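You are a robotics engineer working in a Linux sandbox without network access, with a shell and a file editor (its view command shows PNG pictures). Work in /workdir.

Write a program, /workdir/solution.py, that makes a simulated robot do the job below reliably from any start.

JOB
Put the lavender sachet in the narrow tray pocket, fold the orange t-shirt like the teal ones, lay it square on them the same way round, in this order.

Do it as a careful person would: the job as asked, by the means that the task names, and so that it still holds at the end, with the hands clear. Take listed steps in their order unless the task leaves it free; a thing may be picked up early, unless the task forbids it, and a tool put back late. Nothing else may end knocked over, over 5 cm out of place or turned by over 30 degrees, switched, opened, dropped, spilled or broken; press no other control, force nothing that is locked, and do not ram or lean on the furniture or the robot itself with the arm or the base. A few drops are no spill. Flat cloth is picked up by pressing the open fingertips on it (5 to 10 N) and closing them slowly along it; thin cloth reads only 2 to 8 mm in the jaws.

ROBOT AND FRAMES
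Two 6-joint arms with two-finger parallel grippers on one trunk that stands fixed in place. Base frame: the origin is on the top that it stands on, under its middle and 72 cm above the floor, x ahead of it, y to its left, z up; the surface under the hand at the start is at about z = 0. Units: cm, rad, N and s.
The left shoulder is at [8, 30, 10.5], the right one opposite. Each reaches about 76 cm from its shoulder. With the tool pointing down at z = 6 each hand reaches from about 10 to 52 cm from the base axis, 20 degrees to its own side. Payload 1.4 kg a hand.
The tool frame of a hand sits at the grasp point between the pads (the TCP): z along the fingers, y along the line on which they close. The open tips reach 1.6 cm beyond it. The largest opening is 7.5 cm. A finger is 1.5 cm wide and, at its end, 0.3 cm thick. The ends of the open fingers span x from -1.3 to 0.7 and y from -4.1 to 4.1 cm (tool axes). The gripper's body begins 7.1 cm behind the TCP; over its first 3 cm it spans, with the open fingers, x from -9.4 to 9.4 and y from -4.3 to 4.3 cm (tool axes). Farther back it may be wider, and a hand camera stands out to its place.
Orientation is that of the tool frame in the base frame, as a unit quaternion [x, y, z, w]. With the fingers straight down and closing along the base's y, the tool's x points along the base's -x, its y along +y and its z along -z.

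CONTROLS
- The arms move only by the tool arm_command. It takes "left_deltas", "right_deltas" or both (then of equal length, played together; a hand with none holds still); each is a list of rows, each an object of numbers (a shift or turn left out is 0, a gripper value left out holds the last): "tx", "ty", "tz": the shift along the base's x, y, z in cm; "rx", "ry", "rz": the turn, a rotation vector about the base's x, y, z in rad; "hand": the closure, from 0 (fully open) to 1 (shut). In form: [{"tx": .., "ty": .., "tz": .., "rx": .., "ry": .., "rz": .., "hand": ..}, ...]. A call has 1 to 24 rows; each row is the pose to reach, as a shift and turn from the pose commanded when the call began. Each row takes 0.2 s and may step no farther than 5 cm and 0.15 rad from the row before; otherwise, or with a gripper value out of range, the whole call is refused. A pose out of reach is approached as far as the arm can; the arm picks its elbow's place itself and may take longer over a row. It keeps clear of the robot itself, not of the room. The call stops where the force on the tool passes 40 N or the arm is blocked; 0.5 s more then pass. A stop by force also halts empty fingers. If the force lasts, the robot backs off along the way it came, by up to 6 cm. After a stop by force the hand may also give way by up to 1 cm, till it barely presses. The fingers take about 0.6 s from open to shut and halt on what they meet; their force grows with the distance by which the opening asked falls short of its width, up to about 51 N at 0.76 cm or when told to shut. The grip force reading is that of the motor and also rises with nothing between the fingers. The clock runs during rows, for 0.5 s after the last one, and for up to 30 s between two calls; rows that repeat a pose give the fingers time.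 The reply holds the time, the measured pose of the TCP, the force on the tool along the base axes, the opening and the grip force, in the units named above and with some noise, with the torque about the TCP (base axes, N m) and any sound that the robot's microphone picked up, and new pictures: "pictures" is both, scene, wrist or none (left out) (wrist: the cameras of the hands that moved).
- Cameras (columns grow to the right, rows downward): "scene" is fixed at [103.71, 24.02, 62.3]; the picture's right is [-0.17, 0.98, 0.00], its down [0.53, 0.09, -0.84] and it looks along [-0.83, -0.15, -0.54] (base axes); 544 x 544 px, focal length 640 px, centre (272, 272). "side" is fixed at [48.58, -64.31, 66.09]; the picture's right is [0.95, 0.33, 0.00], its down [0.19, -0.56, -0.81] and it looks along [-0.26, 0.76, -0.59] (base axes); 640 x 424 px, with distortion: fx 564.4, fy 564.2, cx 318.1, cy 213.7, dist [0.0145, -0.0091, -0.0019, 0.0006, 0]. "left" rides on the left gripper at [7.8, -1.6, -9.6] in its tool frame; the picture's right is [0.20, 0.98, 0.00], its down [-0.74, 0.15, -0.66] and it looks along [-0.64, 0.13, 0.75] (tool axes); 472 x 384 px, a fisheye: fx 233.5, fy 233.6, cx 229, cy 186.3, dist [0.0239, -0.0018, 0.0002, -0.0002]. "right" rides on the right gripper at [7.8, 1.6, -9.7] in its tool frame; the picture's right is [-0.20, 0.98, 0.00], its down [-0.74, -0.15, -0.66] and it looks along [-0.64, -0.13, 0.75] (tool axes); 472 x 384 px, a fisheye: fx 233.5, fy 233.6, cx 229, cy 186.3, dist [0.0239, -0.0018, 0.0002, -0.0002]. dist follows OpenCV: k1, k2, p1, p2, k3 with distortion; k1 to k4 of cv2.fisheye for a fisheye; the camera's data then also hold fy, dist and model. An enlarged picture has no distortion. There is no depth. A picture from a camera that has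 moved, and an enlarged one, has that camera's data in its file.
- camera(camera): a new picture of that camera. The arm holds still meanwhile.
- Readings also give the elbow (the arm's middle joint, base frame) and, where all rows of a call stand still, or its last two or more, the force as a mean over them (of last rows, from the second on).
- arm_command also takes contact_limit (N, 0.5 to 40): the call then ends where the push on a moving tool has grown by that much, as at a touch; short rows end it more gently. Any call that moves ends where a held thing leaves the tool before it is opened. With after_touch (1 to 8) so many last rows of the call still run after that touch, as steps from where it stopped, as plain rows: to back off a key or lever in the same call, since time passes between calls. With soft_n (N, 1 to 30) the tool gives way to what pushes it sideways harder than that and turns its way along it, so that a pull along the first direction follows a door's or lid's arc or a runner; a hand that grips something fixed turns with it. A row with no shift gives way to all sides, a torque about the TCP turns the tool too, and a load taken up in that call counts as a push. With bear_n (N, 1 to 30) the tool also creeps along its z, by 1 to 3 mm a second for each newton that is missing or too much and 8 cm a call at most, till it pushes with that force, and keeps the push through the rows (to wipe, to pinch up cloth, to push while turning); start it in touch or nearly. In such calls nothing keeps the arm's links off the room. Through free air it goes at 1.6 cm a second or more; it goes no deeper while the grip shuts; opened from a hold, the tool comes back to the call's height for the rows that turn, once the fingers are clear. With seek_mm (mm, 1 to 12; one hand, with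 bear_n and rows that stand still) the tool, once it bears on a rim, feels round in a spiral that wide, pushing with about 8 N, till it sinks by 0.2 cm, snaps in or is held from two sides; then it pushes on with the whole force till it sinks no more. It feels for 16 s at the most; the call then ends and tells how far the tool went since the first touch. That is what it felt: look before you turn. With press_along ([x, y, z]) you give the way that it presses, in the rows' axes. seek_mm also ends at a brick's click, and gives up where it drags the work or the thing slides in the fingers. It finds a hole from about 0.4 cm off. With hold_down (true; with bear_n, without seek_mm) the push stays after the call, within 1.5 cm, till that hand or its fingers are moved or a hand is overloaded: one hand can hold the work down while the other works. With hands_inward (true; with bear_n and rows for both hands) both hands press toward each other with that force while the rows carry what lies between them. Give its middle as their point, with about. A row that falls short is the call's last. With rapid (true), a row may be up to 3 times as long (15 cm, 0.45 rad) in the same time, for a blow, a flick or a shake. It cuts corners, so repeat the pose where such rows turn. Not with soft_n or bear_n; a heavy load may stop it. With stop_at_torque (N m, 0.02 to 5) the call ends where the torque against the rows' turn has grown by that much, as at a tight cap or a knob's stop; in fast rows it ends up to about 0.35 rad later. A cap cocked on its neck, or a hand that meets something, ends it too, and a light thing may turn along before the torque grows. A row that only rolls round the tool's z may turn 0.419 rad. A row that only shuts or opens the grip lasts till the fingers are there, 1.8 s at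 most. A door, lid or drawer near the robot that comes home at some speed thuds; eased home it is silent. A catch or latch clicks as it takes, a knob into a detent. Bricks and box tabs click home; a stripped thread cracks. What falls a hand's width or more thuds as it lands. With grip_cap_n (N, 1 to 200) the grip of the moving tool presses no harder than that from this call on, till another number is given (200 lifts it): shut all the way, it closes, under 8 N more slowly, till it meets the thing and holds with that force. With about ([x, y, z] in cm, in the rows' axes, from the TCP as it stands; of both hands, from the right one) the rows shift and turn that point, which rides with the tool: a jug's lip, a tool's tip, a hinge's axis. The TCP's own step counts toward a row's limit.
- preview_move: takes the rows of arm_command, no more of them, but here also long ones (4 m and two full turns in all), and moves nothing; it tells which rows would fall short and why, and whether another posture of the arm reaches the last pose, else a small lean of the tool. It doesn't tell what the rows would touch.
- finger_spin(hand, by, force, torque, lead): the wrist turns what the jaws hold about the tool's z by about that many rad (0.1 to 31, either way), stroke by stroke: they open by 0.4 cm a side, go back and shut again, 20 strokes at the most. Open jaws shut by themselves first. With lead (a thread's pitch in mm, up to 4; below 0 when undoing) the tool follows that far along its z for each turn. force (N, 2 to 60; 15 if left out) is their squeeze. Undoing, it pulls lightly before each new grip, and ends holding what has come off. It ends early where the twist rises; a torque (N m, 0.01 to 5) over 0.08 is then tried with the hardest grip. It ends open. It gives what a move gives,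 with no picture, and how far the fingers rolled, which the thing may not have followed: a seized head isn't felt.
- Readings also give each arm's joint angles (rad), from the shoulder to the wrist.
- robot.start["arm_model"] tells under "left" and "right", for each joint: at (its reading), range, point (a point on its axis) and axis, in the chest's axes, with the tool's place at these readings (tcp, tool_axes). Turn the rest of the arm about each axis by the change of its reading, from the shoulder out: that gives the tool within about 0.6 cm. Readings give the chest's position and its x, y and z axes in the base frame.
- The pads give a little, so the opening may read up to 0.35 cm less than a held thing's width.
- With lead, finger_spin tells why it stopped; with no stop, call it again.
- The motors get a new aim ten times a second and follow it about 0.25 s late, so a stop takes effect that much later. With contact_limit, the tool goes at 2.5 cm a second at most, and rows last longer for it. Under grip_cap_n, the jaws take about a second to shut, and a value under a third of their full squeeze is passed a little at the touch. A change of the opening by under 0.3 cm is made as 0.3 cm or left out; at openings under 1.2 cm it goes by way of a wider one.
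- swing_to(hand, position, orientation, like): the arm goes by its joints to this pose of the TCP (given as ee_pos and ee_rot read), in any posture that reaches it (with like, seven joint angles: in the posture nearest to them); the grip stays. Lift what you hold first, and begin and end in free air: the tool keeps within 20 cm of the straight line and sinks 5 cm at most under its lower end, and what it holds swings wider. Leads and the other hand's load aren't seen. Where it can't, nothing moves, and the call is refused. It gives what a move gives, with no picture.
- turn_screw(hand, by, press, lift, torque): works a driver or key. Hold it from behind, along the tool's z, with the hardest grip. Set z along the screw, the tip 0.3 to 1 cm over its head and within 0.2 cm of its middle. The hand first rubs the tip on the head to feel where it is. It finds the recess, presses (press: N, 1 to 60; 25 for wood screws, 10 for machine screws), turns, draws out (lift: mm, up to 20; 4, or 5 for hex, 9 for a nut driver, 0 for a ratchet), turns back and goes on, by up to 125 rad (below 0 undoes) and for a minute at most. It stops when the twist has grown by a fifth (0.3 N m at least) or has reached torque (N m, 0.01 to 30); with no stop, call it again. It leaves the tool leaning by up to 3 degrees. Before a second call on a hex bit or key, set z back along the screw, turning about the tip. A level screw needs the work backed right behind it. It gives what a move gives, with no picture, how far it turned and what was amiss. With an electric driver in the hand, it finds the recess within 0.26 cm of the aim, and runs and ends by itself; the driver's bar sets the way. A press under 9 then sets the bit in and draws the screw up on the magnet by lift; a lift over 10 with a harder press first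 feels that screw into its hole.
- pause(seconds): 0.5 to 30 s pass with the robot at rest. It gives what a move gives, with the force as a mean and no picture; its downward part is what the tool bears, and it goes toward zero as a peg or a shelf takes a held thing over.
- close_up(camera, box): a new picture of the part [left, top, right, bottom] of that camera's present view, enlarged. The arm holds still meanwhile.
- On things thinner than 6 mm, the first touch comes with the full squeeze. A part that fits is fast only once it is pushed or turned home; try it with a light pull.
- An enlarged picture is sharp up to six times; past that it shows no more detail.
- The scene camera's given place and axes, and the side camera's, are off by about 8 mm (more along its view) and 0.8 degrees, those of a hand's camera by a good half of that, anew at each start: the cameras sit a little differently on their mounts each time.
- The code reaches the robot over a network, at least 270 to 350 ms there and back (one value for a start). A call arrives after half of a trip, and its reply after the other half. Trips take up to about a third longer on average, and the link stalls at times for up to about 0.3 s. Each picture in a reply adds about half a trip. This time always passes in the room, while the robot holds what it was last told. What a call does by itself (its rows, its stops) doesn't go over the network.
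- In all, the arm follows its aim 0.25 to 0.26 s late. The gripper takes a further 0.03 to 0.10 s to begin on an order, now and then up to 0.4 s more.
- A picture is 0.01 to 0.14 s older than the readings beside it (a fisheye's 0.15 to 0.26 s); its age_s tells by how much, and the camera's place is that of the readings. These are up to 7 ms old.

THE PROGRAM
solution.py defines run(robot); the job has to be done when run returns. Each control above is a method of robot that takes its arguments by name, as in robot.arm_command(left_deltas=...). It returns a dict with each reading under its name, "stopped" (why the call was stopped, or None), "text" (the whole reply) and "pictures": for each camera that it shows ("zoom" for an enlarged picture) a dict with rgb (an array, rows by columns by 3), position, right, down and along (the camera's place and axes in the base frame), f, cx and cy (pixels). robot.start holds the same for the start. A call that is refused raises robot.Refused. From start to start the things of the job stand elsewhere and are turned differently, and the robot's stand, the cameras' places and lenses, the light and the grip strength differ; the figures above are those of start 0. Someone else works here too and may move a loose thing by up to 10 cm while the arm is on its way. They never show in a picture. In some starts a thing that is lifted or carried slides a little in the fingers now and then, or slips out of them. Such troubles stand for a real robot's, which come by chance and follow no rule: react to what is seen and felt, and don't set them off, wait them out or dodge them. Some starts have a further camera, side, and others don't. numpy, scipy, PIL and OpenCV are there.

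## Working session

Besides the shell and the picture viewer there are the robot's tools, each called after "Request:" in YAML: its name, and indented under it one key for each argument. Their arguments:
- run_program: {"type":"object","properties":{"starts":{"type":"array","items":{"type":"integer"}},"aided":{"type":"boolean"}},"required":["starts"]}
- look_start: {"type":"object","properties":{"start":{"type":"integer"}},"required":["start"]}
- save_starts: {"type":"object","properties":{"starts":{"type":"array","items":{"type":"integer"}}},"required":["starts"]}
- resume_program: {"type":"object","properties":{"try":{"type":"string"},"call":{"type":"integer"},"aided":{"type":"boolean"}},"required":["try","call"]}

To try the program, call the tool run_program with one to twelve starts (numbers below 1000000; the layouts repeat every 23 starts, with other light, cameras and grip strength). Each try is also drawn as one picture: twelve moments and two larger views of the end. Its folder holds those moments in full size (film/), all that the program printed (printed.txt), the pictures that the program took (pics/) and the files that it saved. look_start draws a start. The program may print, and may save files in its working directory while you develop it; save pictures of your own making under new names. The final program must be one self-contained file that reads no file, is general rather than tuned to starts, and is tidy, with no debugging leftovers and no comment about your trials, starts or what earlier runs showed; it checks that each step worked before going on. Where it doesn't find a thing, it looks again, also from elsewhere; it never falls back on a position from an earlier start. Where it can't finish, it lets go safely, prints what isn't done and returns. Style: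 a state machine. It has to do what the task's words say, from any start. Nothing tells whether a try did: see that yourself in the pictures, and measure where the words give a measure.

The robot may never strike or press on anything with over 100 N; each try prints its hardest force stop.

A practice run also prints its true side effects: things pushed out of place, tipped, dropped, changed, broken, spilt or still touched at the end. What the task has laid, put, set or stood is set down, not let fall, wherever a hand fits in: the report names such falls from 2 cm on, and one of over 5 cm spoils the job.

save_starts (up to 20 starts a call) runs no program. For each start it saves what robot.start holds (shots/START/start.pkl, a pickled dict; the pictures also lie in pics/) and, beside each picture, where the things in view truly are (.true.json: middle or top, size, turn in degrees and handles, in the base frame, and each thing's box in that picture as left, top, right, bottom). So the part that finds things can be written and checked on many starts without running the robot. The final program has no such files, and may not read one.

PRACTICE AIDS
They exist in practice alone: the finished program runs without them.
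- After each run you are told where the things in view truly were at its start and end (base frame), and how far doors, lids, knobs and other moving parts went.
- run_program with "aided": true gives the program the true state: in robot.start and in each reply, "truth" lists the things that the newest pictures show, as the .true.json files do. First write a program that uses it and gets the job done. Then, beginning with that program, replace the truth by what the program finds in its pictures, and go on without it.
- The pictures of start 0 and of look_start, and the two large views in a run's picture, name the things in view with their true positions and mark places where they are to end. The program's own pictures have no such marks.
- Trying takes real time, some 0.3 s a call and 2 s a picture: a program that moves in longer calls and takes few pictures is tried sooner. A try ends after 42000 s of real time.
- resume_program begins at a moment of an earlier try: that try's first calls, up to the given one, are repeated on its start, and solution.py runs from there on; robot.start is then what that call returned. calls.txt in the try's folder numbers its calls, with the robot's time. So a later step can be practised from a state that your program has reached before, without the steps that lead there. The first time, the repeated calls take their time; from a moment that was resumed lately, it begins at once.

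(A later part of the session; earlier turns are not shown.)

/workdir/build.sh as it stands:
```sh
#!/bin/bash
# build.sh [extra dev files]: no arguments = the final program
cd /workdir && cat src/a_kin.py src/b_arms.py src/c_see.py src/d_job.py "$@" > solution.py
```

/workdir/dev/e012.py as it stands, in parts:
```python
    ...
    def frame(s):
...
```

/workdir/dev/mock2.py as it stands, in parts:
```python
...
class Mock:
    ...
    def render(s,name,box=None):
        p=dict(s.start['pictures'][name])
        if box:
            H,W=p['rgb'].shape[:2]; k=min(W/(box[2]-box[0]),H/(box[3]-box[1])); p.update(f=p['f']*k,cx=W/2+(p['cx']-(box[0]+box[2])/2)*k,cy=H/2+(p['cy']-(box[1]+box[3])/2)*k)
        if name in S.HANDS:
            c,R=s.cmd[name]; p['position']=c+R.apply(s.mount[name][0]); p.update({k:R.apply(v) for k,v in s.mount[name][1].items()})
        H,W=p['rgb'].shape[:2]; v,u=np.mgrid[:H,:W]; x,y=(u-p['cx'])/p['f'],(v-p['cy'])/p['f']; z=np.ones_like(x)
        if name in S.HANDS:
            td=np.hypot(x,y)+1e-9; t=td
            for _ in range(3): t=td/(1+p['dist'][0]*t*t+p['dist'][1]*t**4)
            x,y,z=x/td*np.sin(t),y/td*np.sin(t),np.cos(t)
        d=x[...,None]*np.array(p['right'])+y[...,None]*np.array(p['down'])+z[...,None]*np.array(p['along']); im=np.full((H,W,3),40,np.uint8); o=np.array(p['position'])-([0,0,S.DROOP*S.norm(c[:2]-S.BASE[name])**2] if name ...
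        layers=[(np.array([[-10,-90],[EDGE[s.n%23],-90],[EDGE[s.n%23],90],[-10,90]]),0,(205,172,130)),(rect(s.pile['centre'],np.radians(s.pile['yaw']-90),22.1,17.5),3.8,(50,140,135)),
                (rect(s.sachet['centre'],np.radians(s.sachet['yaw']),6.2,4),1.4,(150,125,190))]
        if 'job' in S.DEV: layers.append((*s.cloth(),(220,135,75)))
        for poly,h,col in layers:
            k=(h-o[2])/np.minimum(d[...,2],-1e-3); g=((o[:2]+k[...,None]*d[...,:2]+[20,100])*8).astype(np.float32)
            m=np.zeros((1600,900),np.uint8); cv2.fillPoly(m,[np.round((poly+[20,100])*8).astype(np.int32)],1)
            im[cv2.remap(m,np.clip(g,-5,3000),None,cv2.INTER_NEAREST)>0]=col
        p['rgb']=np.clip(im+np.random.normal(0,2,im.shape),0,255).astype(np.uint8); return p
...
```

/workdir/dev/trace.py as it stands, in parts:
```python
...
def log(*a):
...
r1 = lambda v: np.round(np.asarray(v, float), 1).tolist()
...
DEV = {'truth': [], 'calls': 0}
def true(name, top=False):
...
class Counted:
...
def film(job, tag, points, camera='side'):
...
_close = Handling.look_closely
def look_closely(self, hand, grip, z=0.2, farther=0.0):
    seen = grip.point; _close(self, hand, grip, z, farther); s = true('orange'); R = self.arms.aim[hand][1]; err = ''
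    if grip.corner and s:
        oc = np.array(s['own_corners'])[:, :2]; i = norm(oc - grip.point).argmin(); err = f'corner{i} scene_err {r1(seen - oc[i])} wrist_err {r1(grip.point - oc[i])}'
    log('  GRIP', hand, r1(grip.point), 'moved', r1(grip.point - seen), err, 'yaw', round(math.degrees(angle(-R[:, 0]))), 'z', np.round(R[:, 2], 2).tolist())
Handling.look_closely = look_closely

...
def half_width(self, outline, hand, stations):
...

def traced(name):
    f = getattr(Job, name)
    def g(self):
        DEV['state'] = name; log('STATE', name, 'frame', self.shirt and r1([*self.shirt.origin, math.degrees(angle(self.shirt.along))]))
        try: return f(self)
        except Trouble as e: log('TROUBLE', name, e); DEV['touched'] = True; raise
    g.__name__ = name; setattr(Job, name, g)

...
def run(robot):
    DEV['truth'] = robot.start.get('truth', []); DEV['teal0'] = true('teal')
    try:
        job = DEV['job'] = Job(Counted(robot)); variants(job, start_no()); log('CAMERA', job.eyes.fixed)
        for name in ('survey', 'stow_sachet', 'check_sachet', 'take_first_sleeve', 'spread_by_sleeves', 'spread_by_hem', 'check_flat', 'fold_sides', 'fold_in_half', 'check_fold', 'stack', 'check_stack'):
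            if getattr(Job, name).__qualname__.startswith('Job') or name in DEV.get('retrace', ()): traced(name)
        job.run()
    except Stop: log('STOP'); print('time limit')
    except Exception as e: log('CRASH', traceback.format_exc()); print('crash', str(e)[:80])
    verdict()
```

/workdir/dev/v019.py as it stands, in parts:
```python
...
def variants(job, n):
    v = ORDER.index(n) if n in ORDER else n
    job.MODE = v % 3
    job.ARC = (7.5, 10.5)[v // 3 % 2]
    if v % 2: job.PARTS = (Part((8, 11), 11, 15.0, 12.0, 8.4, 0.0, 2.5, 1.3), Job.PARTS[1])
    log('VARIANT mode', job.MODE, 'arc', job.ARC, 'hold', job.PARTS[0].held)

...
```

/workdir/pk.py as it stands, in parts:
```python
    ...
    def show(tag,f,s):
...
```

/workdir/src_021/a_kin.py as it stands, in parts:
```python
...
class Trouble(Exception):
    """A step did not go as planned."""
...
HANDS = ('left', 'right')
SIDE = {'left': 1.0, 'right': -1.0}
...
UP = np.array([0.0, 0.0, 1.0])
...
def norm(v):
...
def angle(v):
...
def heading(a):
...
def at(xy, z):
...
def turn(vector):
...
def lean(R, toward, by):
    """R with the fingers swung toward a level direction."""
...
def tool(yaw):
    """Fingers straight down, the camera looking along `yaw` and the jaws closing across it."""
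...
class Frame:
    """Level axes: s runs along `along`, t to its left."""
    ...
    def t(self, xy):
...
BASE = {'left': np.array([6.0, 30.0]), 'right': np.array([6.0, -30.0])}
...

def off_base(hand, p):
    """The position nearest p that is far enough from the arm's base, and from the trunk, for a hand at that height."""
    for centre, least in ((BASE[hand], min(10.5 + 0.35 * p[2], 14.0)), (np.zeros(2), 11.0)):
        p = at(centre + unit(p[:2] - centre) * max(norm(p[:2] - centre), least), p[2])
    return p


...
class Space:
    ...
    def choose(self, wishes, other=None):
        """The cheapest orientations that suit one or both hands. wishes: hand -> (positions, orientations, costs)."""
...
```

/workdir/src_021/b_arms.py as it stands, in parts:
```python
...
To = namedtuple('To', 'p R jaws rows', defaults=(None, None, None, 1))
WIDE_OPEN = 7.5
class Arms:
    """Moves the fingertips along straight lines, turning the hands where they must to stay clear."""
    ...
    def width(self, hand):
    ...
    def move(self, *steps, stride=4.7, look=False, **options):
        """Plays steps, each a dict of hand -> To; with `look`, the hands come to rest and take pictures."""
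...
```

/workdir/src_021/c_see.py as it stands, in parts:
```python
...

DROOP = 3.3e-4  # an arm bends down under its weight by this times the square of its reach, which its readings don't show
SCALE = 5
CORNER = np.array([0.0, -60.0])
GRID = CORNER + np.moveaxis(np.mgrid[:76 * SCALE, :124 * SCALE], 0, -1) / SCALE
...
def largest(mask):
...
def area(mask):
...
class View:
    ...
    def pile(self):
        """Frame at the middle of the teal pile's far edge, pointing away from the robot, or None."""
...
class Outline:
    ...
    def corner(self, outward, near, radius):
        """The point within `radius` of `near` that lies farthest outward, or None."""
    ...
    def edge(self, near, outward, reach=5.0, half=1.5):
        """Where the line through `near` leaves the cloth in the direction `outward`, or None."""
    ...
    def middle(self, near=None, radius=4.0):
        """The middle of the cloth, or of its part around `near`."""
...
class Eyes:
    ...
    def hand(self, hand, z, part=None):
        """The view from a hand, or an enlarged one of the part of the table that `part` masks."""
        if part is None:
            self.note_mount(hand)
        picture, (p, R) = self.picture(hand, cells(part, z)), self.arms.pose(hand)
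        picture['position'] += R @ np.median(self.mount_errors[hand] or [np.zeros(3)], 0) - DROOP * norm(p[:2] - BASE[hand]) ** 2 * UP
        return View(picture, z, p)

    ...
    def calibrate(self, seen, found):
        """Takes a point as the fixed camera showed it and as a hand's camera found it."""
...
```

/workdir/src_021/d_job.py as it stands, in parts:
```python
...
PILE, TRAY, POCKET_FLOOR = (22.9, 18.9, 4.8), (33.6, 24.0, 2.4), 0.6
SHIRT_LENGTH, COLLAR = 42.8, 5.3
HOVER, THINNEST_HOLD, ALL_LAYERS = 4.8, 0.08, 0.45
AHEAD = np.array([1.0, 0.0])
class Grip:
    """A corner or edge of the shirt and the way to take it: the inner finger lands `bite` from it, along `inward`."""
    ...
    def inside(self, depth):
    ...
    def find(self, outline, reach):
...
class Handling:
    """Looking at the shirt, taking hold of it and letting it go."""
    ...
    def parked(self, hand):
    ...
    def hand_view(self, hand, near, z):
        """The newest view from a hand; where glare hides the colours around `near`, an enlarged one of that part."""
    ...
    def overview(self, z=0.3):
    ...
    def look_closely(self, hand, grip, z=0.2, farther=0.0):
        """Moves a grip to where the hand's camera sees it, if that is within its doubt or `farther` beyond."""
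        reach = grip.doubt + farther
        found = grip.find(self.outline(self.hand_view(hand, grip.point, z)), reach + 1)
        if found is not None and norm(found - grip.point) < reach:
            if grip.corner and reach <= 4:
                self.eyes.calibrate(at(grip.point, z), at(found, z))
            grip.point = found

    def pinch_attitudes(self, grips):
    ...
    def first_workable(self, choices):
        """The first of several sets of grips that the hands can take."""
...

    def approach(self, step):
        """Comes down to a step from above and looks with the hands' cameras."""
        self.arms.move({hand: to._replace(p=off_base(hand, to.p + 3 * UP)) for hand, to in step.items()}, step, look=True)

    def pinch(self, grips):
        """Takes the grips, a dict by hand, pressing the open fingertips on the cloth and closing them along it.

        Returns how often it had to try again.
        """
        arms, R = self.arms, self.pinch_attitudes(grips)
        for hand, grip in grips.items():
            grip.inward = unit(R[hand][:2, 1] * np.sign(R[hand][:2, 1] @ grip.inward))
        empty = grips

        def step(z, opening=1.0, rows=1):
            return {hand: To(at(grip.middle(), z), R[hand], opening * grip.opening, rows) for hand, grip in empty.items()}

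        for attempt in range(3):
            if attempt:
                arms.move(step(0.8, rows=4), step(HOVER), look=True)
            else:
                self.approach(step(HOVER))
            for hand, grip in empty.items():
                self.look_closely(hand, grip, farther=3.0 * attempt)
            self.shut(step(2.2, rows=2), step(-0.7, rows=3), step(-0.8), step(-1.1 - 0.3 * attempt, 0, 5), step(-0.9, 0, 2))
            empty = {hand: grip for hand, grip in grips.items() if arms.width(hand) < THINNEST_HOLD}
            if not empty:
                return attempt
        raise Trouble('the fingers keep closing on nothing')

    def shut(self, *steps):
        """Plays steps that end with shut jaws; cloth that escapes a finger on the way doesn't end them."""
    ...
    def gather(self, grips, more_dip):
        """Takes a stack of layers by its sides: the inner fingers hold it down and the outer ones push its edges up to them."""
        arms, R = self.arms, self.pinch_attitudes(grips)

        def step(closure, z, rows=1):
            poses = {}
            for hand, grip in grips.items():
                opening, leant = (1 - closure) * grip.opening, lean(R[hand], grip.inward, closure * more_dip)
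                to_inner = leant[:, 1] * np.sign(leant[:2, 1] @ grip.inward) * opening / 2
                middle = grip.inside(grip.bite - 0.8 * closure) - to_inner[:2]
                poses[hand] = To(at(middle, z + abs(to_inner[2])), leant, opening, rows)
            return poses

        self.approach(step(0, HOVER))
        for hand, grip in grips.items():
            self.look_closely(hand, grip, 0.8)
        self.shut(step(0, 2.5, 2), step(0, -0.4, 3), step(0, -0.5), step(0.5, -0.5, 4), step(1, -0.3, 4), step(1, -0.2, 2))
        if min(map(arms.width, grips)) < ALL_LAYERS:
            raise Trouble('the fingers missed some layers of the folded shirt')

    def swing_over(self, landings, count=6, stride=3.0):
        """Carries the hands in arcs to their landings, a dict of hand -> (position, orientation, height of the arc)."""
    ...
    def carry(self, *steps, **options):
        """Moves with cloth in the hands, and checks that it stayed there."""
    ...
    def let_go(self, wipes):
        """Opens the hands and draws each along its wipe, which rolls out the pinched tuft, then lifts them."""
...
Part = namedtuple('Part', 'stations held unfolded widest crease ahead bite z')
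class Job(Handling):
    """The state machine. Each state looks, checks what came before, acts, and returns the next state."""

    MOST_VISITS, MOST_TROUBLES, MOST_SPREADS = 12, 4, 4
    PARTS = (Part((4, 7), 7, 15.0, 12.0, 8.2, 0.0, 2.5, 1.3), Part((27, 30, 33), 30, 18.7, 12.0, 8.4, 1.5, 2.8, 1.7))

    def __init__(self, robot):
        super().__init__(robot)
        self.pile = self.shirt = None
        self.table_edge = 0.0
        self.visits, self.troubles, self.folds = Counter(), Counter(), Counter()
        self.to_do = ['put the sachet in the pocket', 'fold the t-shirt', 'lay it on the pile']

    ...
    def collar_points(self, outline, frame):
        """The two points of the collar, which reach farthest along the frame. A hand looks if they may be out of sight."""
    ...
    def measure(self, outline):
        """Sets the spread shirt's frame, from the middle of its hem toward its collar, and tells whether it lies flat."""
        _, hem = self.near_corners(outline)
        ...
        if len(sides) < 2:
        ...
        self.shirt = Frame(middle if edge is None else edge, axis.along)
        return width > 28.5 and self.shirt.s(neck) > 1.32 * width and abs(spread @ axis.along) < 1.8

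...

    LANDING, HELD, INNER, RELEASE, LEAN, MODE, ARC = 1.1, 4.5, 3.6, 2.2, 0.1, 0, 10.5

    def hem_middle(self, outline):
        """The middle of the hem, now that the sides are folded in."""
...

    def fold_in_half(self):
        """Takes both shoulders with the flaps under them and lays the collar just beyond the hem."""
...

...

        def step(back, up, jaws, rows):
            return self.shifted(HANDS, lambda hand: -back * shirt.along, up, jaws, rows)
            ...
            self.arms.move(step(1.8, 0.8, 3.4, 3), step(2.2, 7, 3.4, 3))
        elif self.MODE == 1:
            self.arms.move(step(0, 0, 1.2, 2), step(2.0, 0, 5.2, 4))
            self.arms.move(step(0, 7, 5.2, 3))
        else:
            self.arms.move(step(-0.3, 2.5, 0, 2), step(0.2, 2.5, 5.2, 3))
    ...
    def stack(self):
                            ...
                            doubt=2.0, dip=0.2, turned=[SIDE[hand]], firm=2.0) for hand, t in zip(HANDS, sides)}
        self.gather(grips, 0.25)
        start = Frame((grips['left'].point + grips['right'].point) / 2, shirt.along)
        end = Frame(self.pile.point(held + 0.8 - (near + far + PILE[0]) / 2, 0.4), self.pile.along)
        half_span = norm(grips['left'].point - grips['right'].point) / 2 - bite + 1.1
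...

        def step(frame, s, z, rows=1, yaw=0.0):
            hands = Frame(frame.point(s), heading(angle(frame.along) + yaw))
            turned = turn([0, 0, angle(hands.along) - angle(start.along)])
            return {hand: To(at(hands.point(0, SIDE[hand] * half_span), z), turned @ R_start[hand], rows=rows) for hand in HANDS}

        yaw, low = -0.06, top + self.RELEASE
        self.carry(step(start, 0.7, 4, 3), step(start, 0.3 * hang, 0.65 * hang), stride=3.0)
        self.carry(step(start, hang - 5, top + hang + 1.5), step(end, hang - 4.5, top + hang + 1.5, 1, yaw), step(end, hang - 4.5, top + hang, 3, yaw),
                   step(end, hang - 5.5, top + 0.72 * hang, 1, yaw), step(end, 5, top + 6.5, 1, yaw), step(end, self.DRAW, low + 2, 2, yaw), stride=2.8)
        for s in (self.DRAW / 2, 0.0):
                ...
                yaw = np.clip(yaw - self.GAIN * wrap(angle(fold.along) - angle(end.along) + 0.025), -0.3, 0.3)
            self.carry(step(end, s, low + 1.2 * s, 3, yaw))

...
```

```bash
cd /workdir && python - <<'EOF'
import re
p='src/d_job.py'; s=open(p).read()
def rep(a,b):
    global s
    assert s.count(a)==1,(s.count(a),a); s=s.replace(a,b)
rep("HOVER, THINNEST_HOLD, ALL_LAYERS = 4.8, 0.08, 0.45","HOVER, THINNEST_HOLD, FIRM_HOLD, ALL_LAYERS = 4.8, 0.08, 0.13, 0.45")
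rep('''        reach = grip.doubt + farther
        found = grip.find(self.outline(self.hand_view(hand, grip.point, z)), reach + 1)
        if found is not None and norm(found - grip.point) < reach:
            if grip.corner and reach <= 4:
                self.eyes.calibrate(at(grip.point, z), at(found, z))
            grip.point = found
''','''        reach, outline = grip.doubt + farther, self.outline(self.hand_view(hand, grip.point, z))
        found = grip.find(outline, reach + 1)
        if found is not None and norm(found - grip.point) < reach:
            if grip.corner and reach <= 4:
                self.eyes.calibrate(at(grip.point, z), at(found, z))
            grip.point = found
        return outline
''')
rep('''    def approach(self, step):
        """Comes down to a step from above and looks with the hands' cameras."""
        self.arms.move({hand: to._replace(p=off_base(hand, to.p + 3 * UP)) for hand, to in step.items()}, step, look=True)

    def pinch(self, grips):
        """Takes the grips, a dict by hand, pressing the open fingertips on the cloth and closing them along it.

        Returns how often it had to try again.
        """
''','''    def approach(self, step, look=True):
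        """Comes down to a step from above."""
        self.arms.move({hand: to._replace(p=off_base(hand, to.p + 3 * UP)) for hand, to in step.items()}, step, look=look)

    def pinch(self, grips, look=True, press=0.7):
        """Takes the grips, a dict by hand, pressing the open fingertips on the cloth and closing them along it.

        With `look` the hands' cameras correct the grips, and a hand that closes on nothing tries again.
        """
''')
rep('''        for attempt in range(3):
            if attempt:
                arms.move(step(0.8, rows=4), step(HOVER), look=True)
            else:
                self.approach(step(HOVER))
            for hand, grip in empty.items():
                self.look_closely(hand, grip, farther=3.0 * attempt)
            self.shut(step(2.2, rows=2), step(-0.7, rows=3), step(-0.8), step(-1.1 - 0.3 * attempt, 0, 5), step(-0.9, 0, 2))
            empty = {hand: grip for hand, grip in grips.items() if arms.width(hand) < THINNEST_HOLD}
            if not empty:
                return attempt
        raise Trouble('the fingers keep closing on nothing')
''','''        for attempt in range(3 if look else 1):
            if attempt:
                arms.move(step(0.8, rows=4), step(HOVER), look=True)
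            else:
                self.approach(step(HOVER), look)
            for hand, grip in empty.items() if look else ():
                self.look_closely(hand, grip, farther=3.0 * attempt)
            self.shut(step(2.2, rows=2), step(-press, rows=3), step(-press - 0.1), step(-press - 0.4 - 0.3 * attempt, 0, 5), step(-0.9, 0, 2))
            empty = {hand: grip for hand, grip in grips.items() if arms.width(hand) < FIRM_HOLD}
            if not empty:
                return
        raise Trouble('the fingers close on nothing')
''')
rep('''        """Takes a stack of layers by its sides: the inner fingers hold it down and the outer ones push its edges up to them."""
''','''        """Takes a stack of layers by its sides: the inner fingers hold it down and the outer ones push its edges up to them.

        Returns the outlines that the hands saw just before.
        """
''')
rep('''        for hand, grip in grips.items():
            self.look_closely(hand, grip, 0.8)
''','''        outlines = [self.look_closely(hand, grip, 0.8) for hand, grip in grips.items()]
''')
rep('''            raise Trouble('the fingers missed some layers of the folded shirt')
''','''            raise Trouble('the fingers missed some layers of the folded shirt')
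        return outlines
''')
rep("return width > 28.5 and self.shirt.s(neck) > 1.32 * width and abs(spread @ axis.along) < 1.8","return width > 27.5 and self.shirt.s(neck) > 39.0 and abs(spread @ axis.along) < 2.6")
rep("PARTS = (Part((4, 7), 7, 15.0, 12.0, 8.2, 0.0, 2.5, 1.3), Part((27, 30, 33), 30, 18.7, 12.0, 8.4, 1.5, 2.8, 1.7))",
    "PARTS = (Part((4, 7), 7, 15.0, 12.0, 8.1, 0.0, 2.5, 1.3), Part((27, 30, 33), 30, 18.7, 12.0, 8.3, 1.1, 2.8, 1.7))")
rep("LANDING, HELD, INNER, RELEASE, LEAN, MODE, ARC = 1.1, 4.5, 3.6, 2.2, 0.1, 0, 10.5","LANDING, HELD, INNER, RELEASE, LEAN, MODE, ARC, PITCH = -0.7, 4.5, 3.6, 2.0, 0.1, 0, 11.5, 0.0")
a=s.index("    def fold_in_half(self):"); b=s.index("        def step(back, up, jaws, rows):")
s=s[:a]+'''    def shoulders(self, outline, neck):
        """For each hand the distance from the middle of the collar at which it finds the shoulder well within the side's crease."""
        top = Frame(neck - 3.5 * self.shirt.along, self.shirt.along)
        sides = {hand: outline.edge(top.point(0, SIDE[hand] * 8.5), SIDE[hand] * top.across, 4.5, 1.0) for hand in HANDS}
        return {hand: COLLAR if side is None else np.clip(abs(top.t(side)) - 2.3, 4.8, 7.2) for hand, side in sides.items()}

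    def fold_in_half(self):
        """Takes both shoulders with the flaps on them and lays the collar just beyond the hem."""
        hem, outline = self.hem_middle(self.overview(1.0)), self.overview(0.5)
        collar = self.collar_points(outline, self.shirt)
        neck = (collar['left'] + collar['right']) / 2
        shirt = self.shirt = Frame(hem, neck - hem)
        out, misses = self.shoulders(outline, neck), self.troubles[self.fold_in_half]

        def shoulder(hand, deeper):
            outward, beside_collar = SIDE[hand] * shirt.across, max(out[hand] - 0.6 * misses - COLLAR, -0.5)
            point = collar[hand] + beside_collar * outward - (0.6 + 0.6 * max(beside_collar, 0)) * shirt.along - 0.3 * shirt.across
            return Grip(point, shirt.along, -shirt.along - 0.2 * outward, offset=-(deeper + 0.5 * misses) * shirt.along,
                        bite=3.2, opening=4.6, tilt=0.5, turned=[SIDE[hand]])

        grips = self.first_workable([{hand: shoulder(hand, deeper) for hand in HANDS} for deeper in (0, 1, 2, 3)])
        self.pinch(grips, look=False, press=1.1)
        below_collar = {hand: shirt.s(neck) - shirt.s(grip.inside(grip.bite)) for hand, grip in grips.items()}
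        landings = {hand: at(shirt.point(self.LANDING + below_collar[hand] - 4.4, shirt.t(grip.middle())), 3.0) for hand, grip in grips.items()}
        R = self.arms.choose({hand: ([p, p + 4 * UP + at(2 * shirt.along, 0)], *grips[hand].attitudes) for hand, p in landings.items()})
        self.swing_over({hand: (landings[hand], R[hand], self.ARC) for hand in HANDS}, count=8, stride=3.5)

'''+s[b:]
rep('''        elif self.MODE == 1:
            self.arms.move(step(0, 0, 1.2, 2), step(2.0, 0, 5.2, 4))
            self.arms.move(step(0, 7, 5.2, 3))
''','')
rep('''        self.gather(grips, 0.25)
''','''        close_views = [shirt.s(GRID[largest(outline.cloth)]) for outline in self.gather(grips, 0.25) if area(outline.cloth) > 100]
        near = np.mean([near] + [np.clip(np.percentile(s, 0.3), near - 2, near + 2) for s in close_views])
''')
rep("end = Frame(self.pile.point(held + 0.8 - (near + far + PILE[0]) / 2, 0.4), self.pile.along)","end = Frame(self.pile.point(held - (near + far + PILE[0]) / 2, 0.15), self.pile.along)")
rep('''        def step(frame, s, z, rows=1, yaw=0.0):
            hands = Frame(frame.point(s), heading(angle(frame.along) + yaw))
            turned = turn([0, 0, angle(hands.along) - angle(start.along)])
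            return {hand: To(at(hands.point(0, SIDE[hand] * half_span), z), turned @ R_start[hand], rows=rows) for hand in HANDS}
''','''        def step(frame, s, z, rows=1, yaw=0.0, pitch=0.0):
            hands = Frame(frame.point(s), heading(angle(frame.along) + yaw))
            turned = turn(at(pitch * hands.across, 0)) @ turn([0, 0, angle(hands.along) - angle(start.along)])
            places = {hand: hands.point(0, SIDE[hand] * half_span) for hand in HANDS}
            return {hand: To(at(xy, z + droop(hand, xy)), turned @ R_start[hand], rows=rows) for hand, xy in places.items()}
''')
rep('''        self.carry(step(start, hang - 5, top + hang + 1.5), step(end, hang - 4.5, top + hang + 1.5, 1, yaw), step(end, hang - 4.5, top + hang, 3, yaw),
                   step(end, hang - 5.5, top + 0.72 * hang, 1, yaw), step(end, 5, top + 6.5, 1, yaw), step(end, self.DRAW, low + 2, 2, yaw), stride=2.8)''',
'''        self.carry(step(start, hang - 5, top + hang + 1.2), step(end, hang - 4.5, top + hang + 1.2, 1, yaw), step(end, hang - 4.5, top + hang - 0.3, 3, yaw),
                   step(end, hang - 5.5, top + 0.7 * hang, 1, yaw), step(end, 5, top + 6.3, 1, yaw, self.PITCH),
                   step(end, self.DRAW, low + 2, 2, yaw, self.PITCH), stride=2.8)''')
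rep("self.carry(step(end, s, low + 1.2 * s, 3, yaw))","self.carry(step(end, s, low + 1.2 * s, 3, yaw, self.PITCH))")
open(p,'w').write(s)
p='src/c_see.py'; s=open(p).read()
rep("DROOP = 3.3e-4  # an arm bends down under its weight by this times the square of its reach, which its readings don't show\n","")
rep("DROOP * norm(p[:2] - BASE[hand]) ** 2 * UP","droop(hand, p) * UP")
open(p,'w').write(s)
p='src/a_kin.py'; s=open(p).read()
rep('''def off_base(hand, p):''','''def droop(hand, p):
    """How far an arm that reaches to p bends down under its weight, which its readings don't show."""
    return 3.3e-4 * norm(p[:2] - BASE[hand]) ** 2


def off_base(hand, p):''')
open(p,'w').write(s)
EOF
sed -i 's/S.DROOP\*S.norm(c\[:2\]-S.BASE\[name\])\*\*2/S.droop(name,c)/' dev/mock2.py; echo "DROOP=3.3e-4" >> dev/vt2.py
python - <<'EOF'
p='/workdir/dev/trace.py'; s=open(p).read()
s=s.replace("seen = grip.point; _close(self, hand, grip, z, farther);","seen = grip.point; o = _close(self, hand, grip, z, farther);")
s=s.replace("np.round(R[:, 2], 2).tolist())\nHandling.look_closely","np.round(R[:, 2], 2).tolist()); return o\nHandling.look_closely")
s=s.replace("def traced(name):","""_sh = Job.shoulders
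def shoulders(self, outline, neck):
    v = _sh(self, outline, neck); log('  SHOULDERS', r1(list(v.values()))); return v
Job.shoulders = shoulders

def traced(name):""")
open(p,'w').write(s)
EOF
grep -n "return o" dev/trace.py | head
```

```text
57:    log('  GRIP', hand, r1(grip.point), 'moved', r1(grip.point - seen), err, 'yaw', round(math.degrees(angle(-R[:, 0]))), 'z', np.round(R[:, 2], 2).tolist()); return o
```

```bash
cd /workdir && cat > dev/v024.py <<'EOF'

ORDER = [7, 2, 147, 21, 114, 9, 15, 19, 111, 127, 3, 18]
def variants(job, n):
    v = ORDER.index(n) if n in ORDER else n
    job.MODE = (0, 2)[v % 2]
    job.PITCH = (0.0, 0.35)[v // 2 % 2]
    job.FREE = n in (19, 127, 3, 114)
    log('VARIANT mode', job.MODE, 'pitch', job.PITCH, 'free', job.FREE)

def around(job, far): return [at(job.shirt.point(s, t), z) for s in (-6, far) for t in (-11, 11) for z in (0, 12)]
_move = Arms.move
def move(self, *steps, **k):
    job = DEV.get('job')
    _move(self, *steps, **k)
    if DEV.get('state') == 'fold_in_half' and len(steps) == 8: film(job, 'swing', around(job, 22))
    if DEV.get('state') == 'spread_by_hem' and len(steps) == 5 and self.aim['left'][0][2] > 30:
        film(job, 'hang', [at([job.table_edge + x, job.lane + y], z) for x in (-8, 10) for y in (-25, 25) for z in (-5, 42)])
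Arms.move = move

def free_sleeves(self):
    shirt, outline = self.shirt, self.overview(0.8)
    out = {hand: SIDE[hand] * shirt.across for hand in HANDS}
    reach = {hand: self.half_width(outline, hand, (27, 30, 33)) or 19 for hand in HANDS}
    box = [at(shirt.point(s, t), z) for s in (15, 44) for t in (-25, 25) for z in (0, 8)]
    self.pinch({hand: Grip(shirt.point(31) + reach[hand] * out[hand], out[hand], -out[hand], bite=2.2, opening=3.2) for hand in HANDS})
    start = {hand: self.arms.aim[hand][0][:2] for hand in HANDS}
    def step(inward, z, rows=1): return {hand: To(at(start[hand] - inward * out[hand], z), rows=rows) for hand in HANDS}
    self.carry(step(0.5, 3, 2), step(1.8, 6.0, 2)); film(self, 'free', box, self.eyes.fixed)
    self.carry(step(3, 3.5, 2), step(6.5, 1.8, 4))
    self.let_go({hand: np.zeros(2) for hand in HANDS})
    DEV['tag'] = 'free'; outline = self.overview(0.5); DEV['tag'] = None
    grips = {}
    for hand in HANDS:
        tip = outline.corner(out[hand], shirt.point(30.5) + 17 * out[hand], 5.5)
        log('  CUFF', hand, tip is not None and r1([shirt.s(tip), shirt.t(tip)]), 'roll', r1(reach[hand]))
        grips[hand] = Grip(shirt.point(30) + 17 * out[hand] if tip is None else tip, out[hand], -out[hand], bite=2.2, opening=3.2, doubt=2.5)
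    self.pinch(grips)
    start = {hand: self.arms.aim[hand][0][:2] for hand in HANDS}
    self.carry(step(0, 3, 2), step(-5.5, 2.5, 3), step(-6.0, 1.2, 2))
    self.let_go({hand: 1.0 * out[hand] for hand in HANDS})
    return self.check_flat
Job.free_sleeves = free_sleeves
_check_flat = Job.check_flat
def check_flat(self):
    state = _check_flat(self)
    if state == self.fold_sides and self.FREE: self.FREE = False; return self.free_sleeves
    return state
Job.check_flat = check_flat
_recover = Job.recover
Job.recover = lambda self, state: self.check_flat if _recover(self, state) == self.free_sleeves else _recover(self, state)

def smooth(self, height):
    pile, arms = self.pile, self.arms
    R = {hand: lean(tool(angle(pile.along)), -SIDE[hand] * pile.across, 0.5) for hand in HANDS}
    def step(t, z, rows=1):
        xy = {hand: pile.point(-PILE[0] + 8.0, SIDE[hand] * t) for hand in HANDS}
        return {hand: To(at(xy[hand], PILE[2] + z + droop(hand, xy[hand])), R[hand], 0.6, rows) for hand in HANDS}
    arms.move(step(6, 10), step(2.8, 5.5), step(2.8, height, 3), step(10.5, height, 6), step(12, 8, 2))
    arms.jaws = {hand: 0.6 for hand in HANDS}
    self.arms.move({hand: self.parked(hand)._replace(jaws=3.0) for hand in HANDS})

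_check_stack = Job.check_stack
def check_stack(self):
    _check_stack(self)
    box = [at(self.pile.point(s, t), z) for s in (-26, 5) for t in (-13, 13) for z in (0, 8)]
    def look(tag):
        film(self, tag, box, self.eyes.fixed); self.arms.move({'left': To(at(self.pile.point(-10), 15), tool(angle(self.pile.along) - 1.3), WIDE_OPEN)}, look=True)
        t, s, t0 = true('teal'), true('orange'), DEV['teal0']; f = Frame(t['centre'][:2], heading(math.radians(t['yaw'] - 90))); q = np.array(s['corners'] + [s['neck']])[:, :2]
        log('RESULT', tag, 's', r1(f.s(q)), 't', r1(f.t(q)), 'top', s['top_z'], 'teal', r1(np.array(t['centre']) - t0['centre'])[:2], round(t['yaw'] - t0['yaw']))
    look('end')
    try:
        for height in (2.4, 1.5):
            smooth(self, height); look('smooth')
    except Trouble as e: log('SMOOTH', e)
Job.check_stack = check_stack
DEV['retrace'] = ('check_stack', 'check_flat', 'free_sleeves')
LIMIT = 340
EOF
sed -i "s/'check_fold', 'stack', 'check_stack'):/'check_fold', 'stack', 'check_stack', 'free_sleeves'):/; s/if getattr(Job, name).__qualname__.startswith('Job') or/if name in vars(Job) and getattr(Job, name).__qualname__.startswith('Job') or/" dev/trace.py
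./build.sh dev/trace.py dev/v024.py && time OMP_NUM_THREADS=1 python dev/mock2.py
```

```text
0 sim 232 cpu 9 piled {} Done.
1 sim 235 cpu 9 piled {} Done.
2 sim 233 cpu 10 piled {} Done.
3 sim 266 cpu 11 piled {} Done.
4 sim 235 cpu 10 piled {} Done.
5 sim 233 cpu 10 piled {} Done.
6 sim 237 cpu 9 piled {} Done.
7 sim 237 cpu 8 piled {} Done.
8 sim 236 cpu 9 piled {} Done.
9 sim 235 cpu 10 piled {} Done.
10 sim 236 cpu 8 piled {} Done.
11 sim 235 cpu 9 piled {} Done.
12 sim 236 cpu 8 piled {} Done.
13 sim 236 cpu 9 piled {} Done.
14 sim 237 cpu 9 piled {} Done.
15 sim 242 cpu 10 piled {} Done.
16 sim 236 cpu 10 piled {} Done.
17 sim 237 cpu 9 piled {} Done.
18 sim 232 cpu 9 piled {} Done.
19 sim 266 cpu 12 piled {} Done.
20 sim 238 cpu 9 piled {} Done.
21 sim 234 cpu 9 piled {} Done.
22 sim 233 cpu 10 piled {} Done.
real	1m50.685s
user	3m17.886s
sys	0m14.571s
```

```bash
cd /workdir && python - <<'EOF'
p='/workdir/dev/trace.py'; s=open(p).read()
s=s.replace("def traced(name):","""_pinch = Handling.pinch
def pinch(self, grips, look=True, **k):
    try: return _pinch(self, grips, look, **k)
    finally:
        if not look: log('  BLIND', *(f"{h[0]} st{r1([self.shirt.s(g.point), self.shirt.t(g.point)])} yaw{round(math.degrees(angle(-self.arms.aim[h][1][:, 0])))} z{np.round(self.arms.aim[h][1][:, 2], 2).tolist()}" for h, g in grips.items()))
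Handling.pinch = pinch

def traced(name):""")
open(p,'w').write(s)
EOF
./build.sh dev/trace.py dev/v024.py && OMP_NUM_THREADS=1 python dev/mock2.py 2 7 9 10 15 19 21 18 >/dev/null; for n in 2 7 9 10 15 19 21 18; do grep -h -A1 BLIND /tmp/mock/start$n/log.txt | cut -c1-150; done
```

```text
  BLIND l st[39.2, 6.2] yaw-71 z[0.18, -0.69, -0.7] r st[39.2, -6.8] yaw77 z[0.11, 0.47, -0.88]
[162.6 real 0] n18 gap3.3 l cmd[16.8, -6.6, 3.0] at[16.8, -6.6, 3.0] Fz0 w0.3 r cmd[16.6, -19.2, 3.0] at[16.6, -19.2, 3.0] Fz0 w0.3 
  BLIND l st[39.6, 5.9] yaw-71 z[0.18, -0.69, -0.7] r st[39.3, -6.8] yaw77 z[0.11, 0.47, -0.88]
[163.4 real 0] n19 gap3.6 l cmd[16.3, -7.0, 3.0] at[16.3, -7.0, 3.0] Fz0 w0.3 r cmd[16.4, -19.2, 3.0] at[16.4, -19.2, 3.0] Fz0 w0.3 
  BLIND l st[39.5, 6.1] yaw-64 z[0.27, -0.65, -0.71] r st[39.3, -6.7] yaw77 z[0.1, 0.47, -0.88]
[164.8 real 0] n19 gap3.9 l cmd[16.7, -8.6, 3.0] at[16.7, -8.6, 3.0] Fz0 w0.3 r cmd[16.9, -20.8, 3.0] at[16.9, -20.8, 3.0] Fz0 w0.3 
  BLIND l st[40.1, 5.8] yaw-80 z[0.13, -0.68, -0.72] r st[39.9, -6.6] yaw78 z[0.1, 0.47, -0.88]
[163.6 real 0] n19 gap3.9 l cmd[15.2, -3.3, 3.0] at[15.2, -3.3, 3.0] Fz0 w0.3 r cmd[15.2, -15.4, 3.0] at[15.2, -15.4, 3.0] Fz0 w0.3 
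  BLIND l st[40.2, 6.1] yaw-80 z[0.08, -0.47, -0.88] r st[40.2, -6.6] yaw78 z[0.1, 0.47, -0.88]
[168.3 real 0] n19 gap3.2 l cmd[11.5, 9.4, 3.0] at[11.5, 9.4, 3.0] Fz0 w0.3 r cmd[11.3, -3.0, 3.0] at[11.3, -3.0, 3.0] Fz0 w0.3 
  BLIND l st[40.1, 5.9] yaw-79 z[0.09, -0.47, -0.88] r st[40.3, -6.4] yaw78 z[0.11, 0.55, -0.83]
[193.6 real 0] n19 gap4.0 l cmd[15.2, 8.6, 3.0] at[15.2, 8.6, 3.0] Fz0 w0.3 r cmd[15.0, -3.3, 3.0] at[15.0, -3.3, 3.0] Fz0 w0.3 
  BLIND l st[40.4, 5.9] yaw-52 z[0.4, -0.58, -0.71] r st[40.1, -6.8] yaw78 z[0.1, 0.47, -0.88]
[164.6 real 0] n19 gap2.2 l cmd[15.0, -11.4, 3.0] at[15.0, -11.4, 3.0] Fz0 w0.3 r cmd[15.9, -23.3, 3.0] at[15.9, -23.3, 3.0] Fz0 w0.3 
  BLIND l st[39.7, 5.9] yaw-80 z[0.11, -0.63, -0.76] r st[39.7, -6.5] yaw77 z[0.1, 0.47, -0.88]
[160.7 real 0] n18 gap3.4 l cmd[14.0, -1.6, 3.0] at[14.0, -1.6, 3.0] Fz0 w0.3 r cmd[13.7, -13.6, 3.0] at[13.7, -13.6, 3.0] Fz0 w0.3 
```

```bash
cd /workdir && cp -r src src_024
```

```text
(no output)
```

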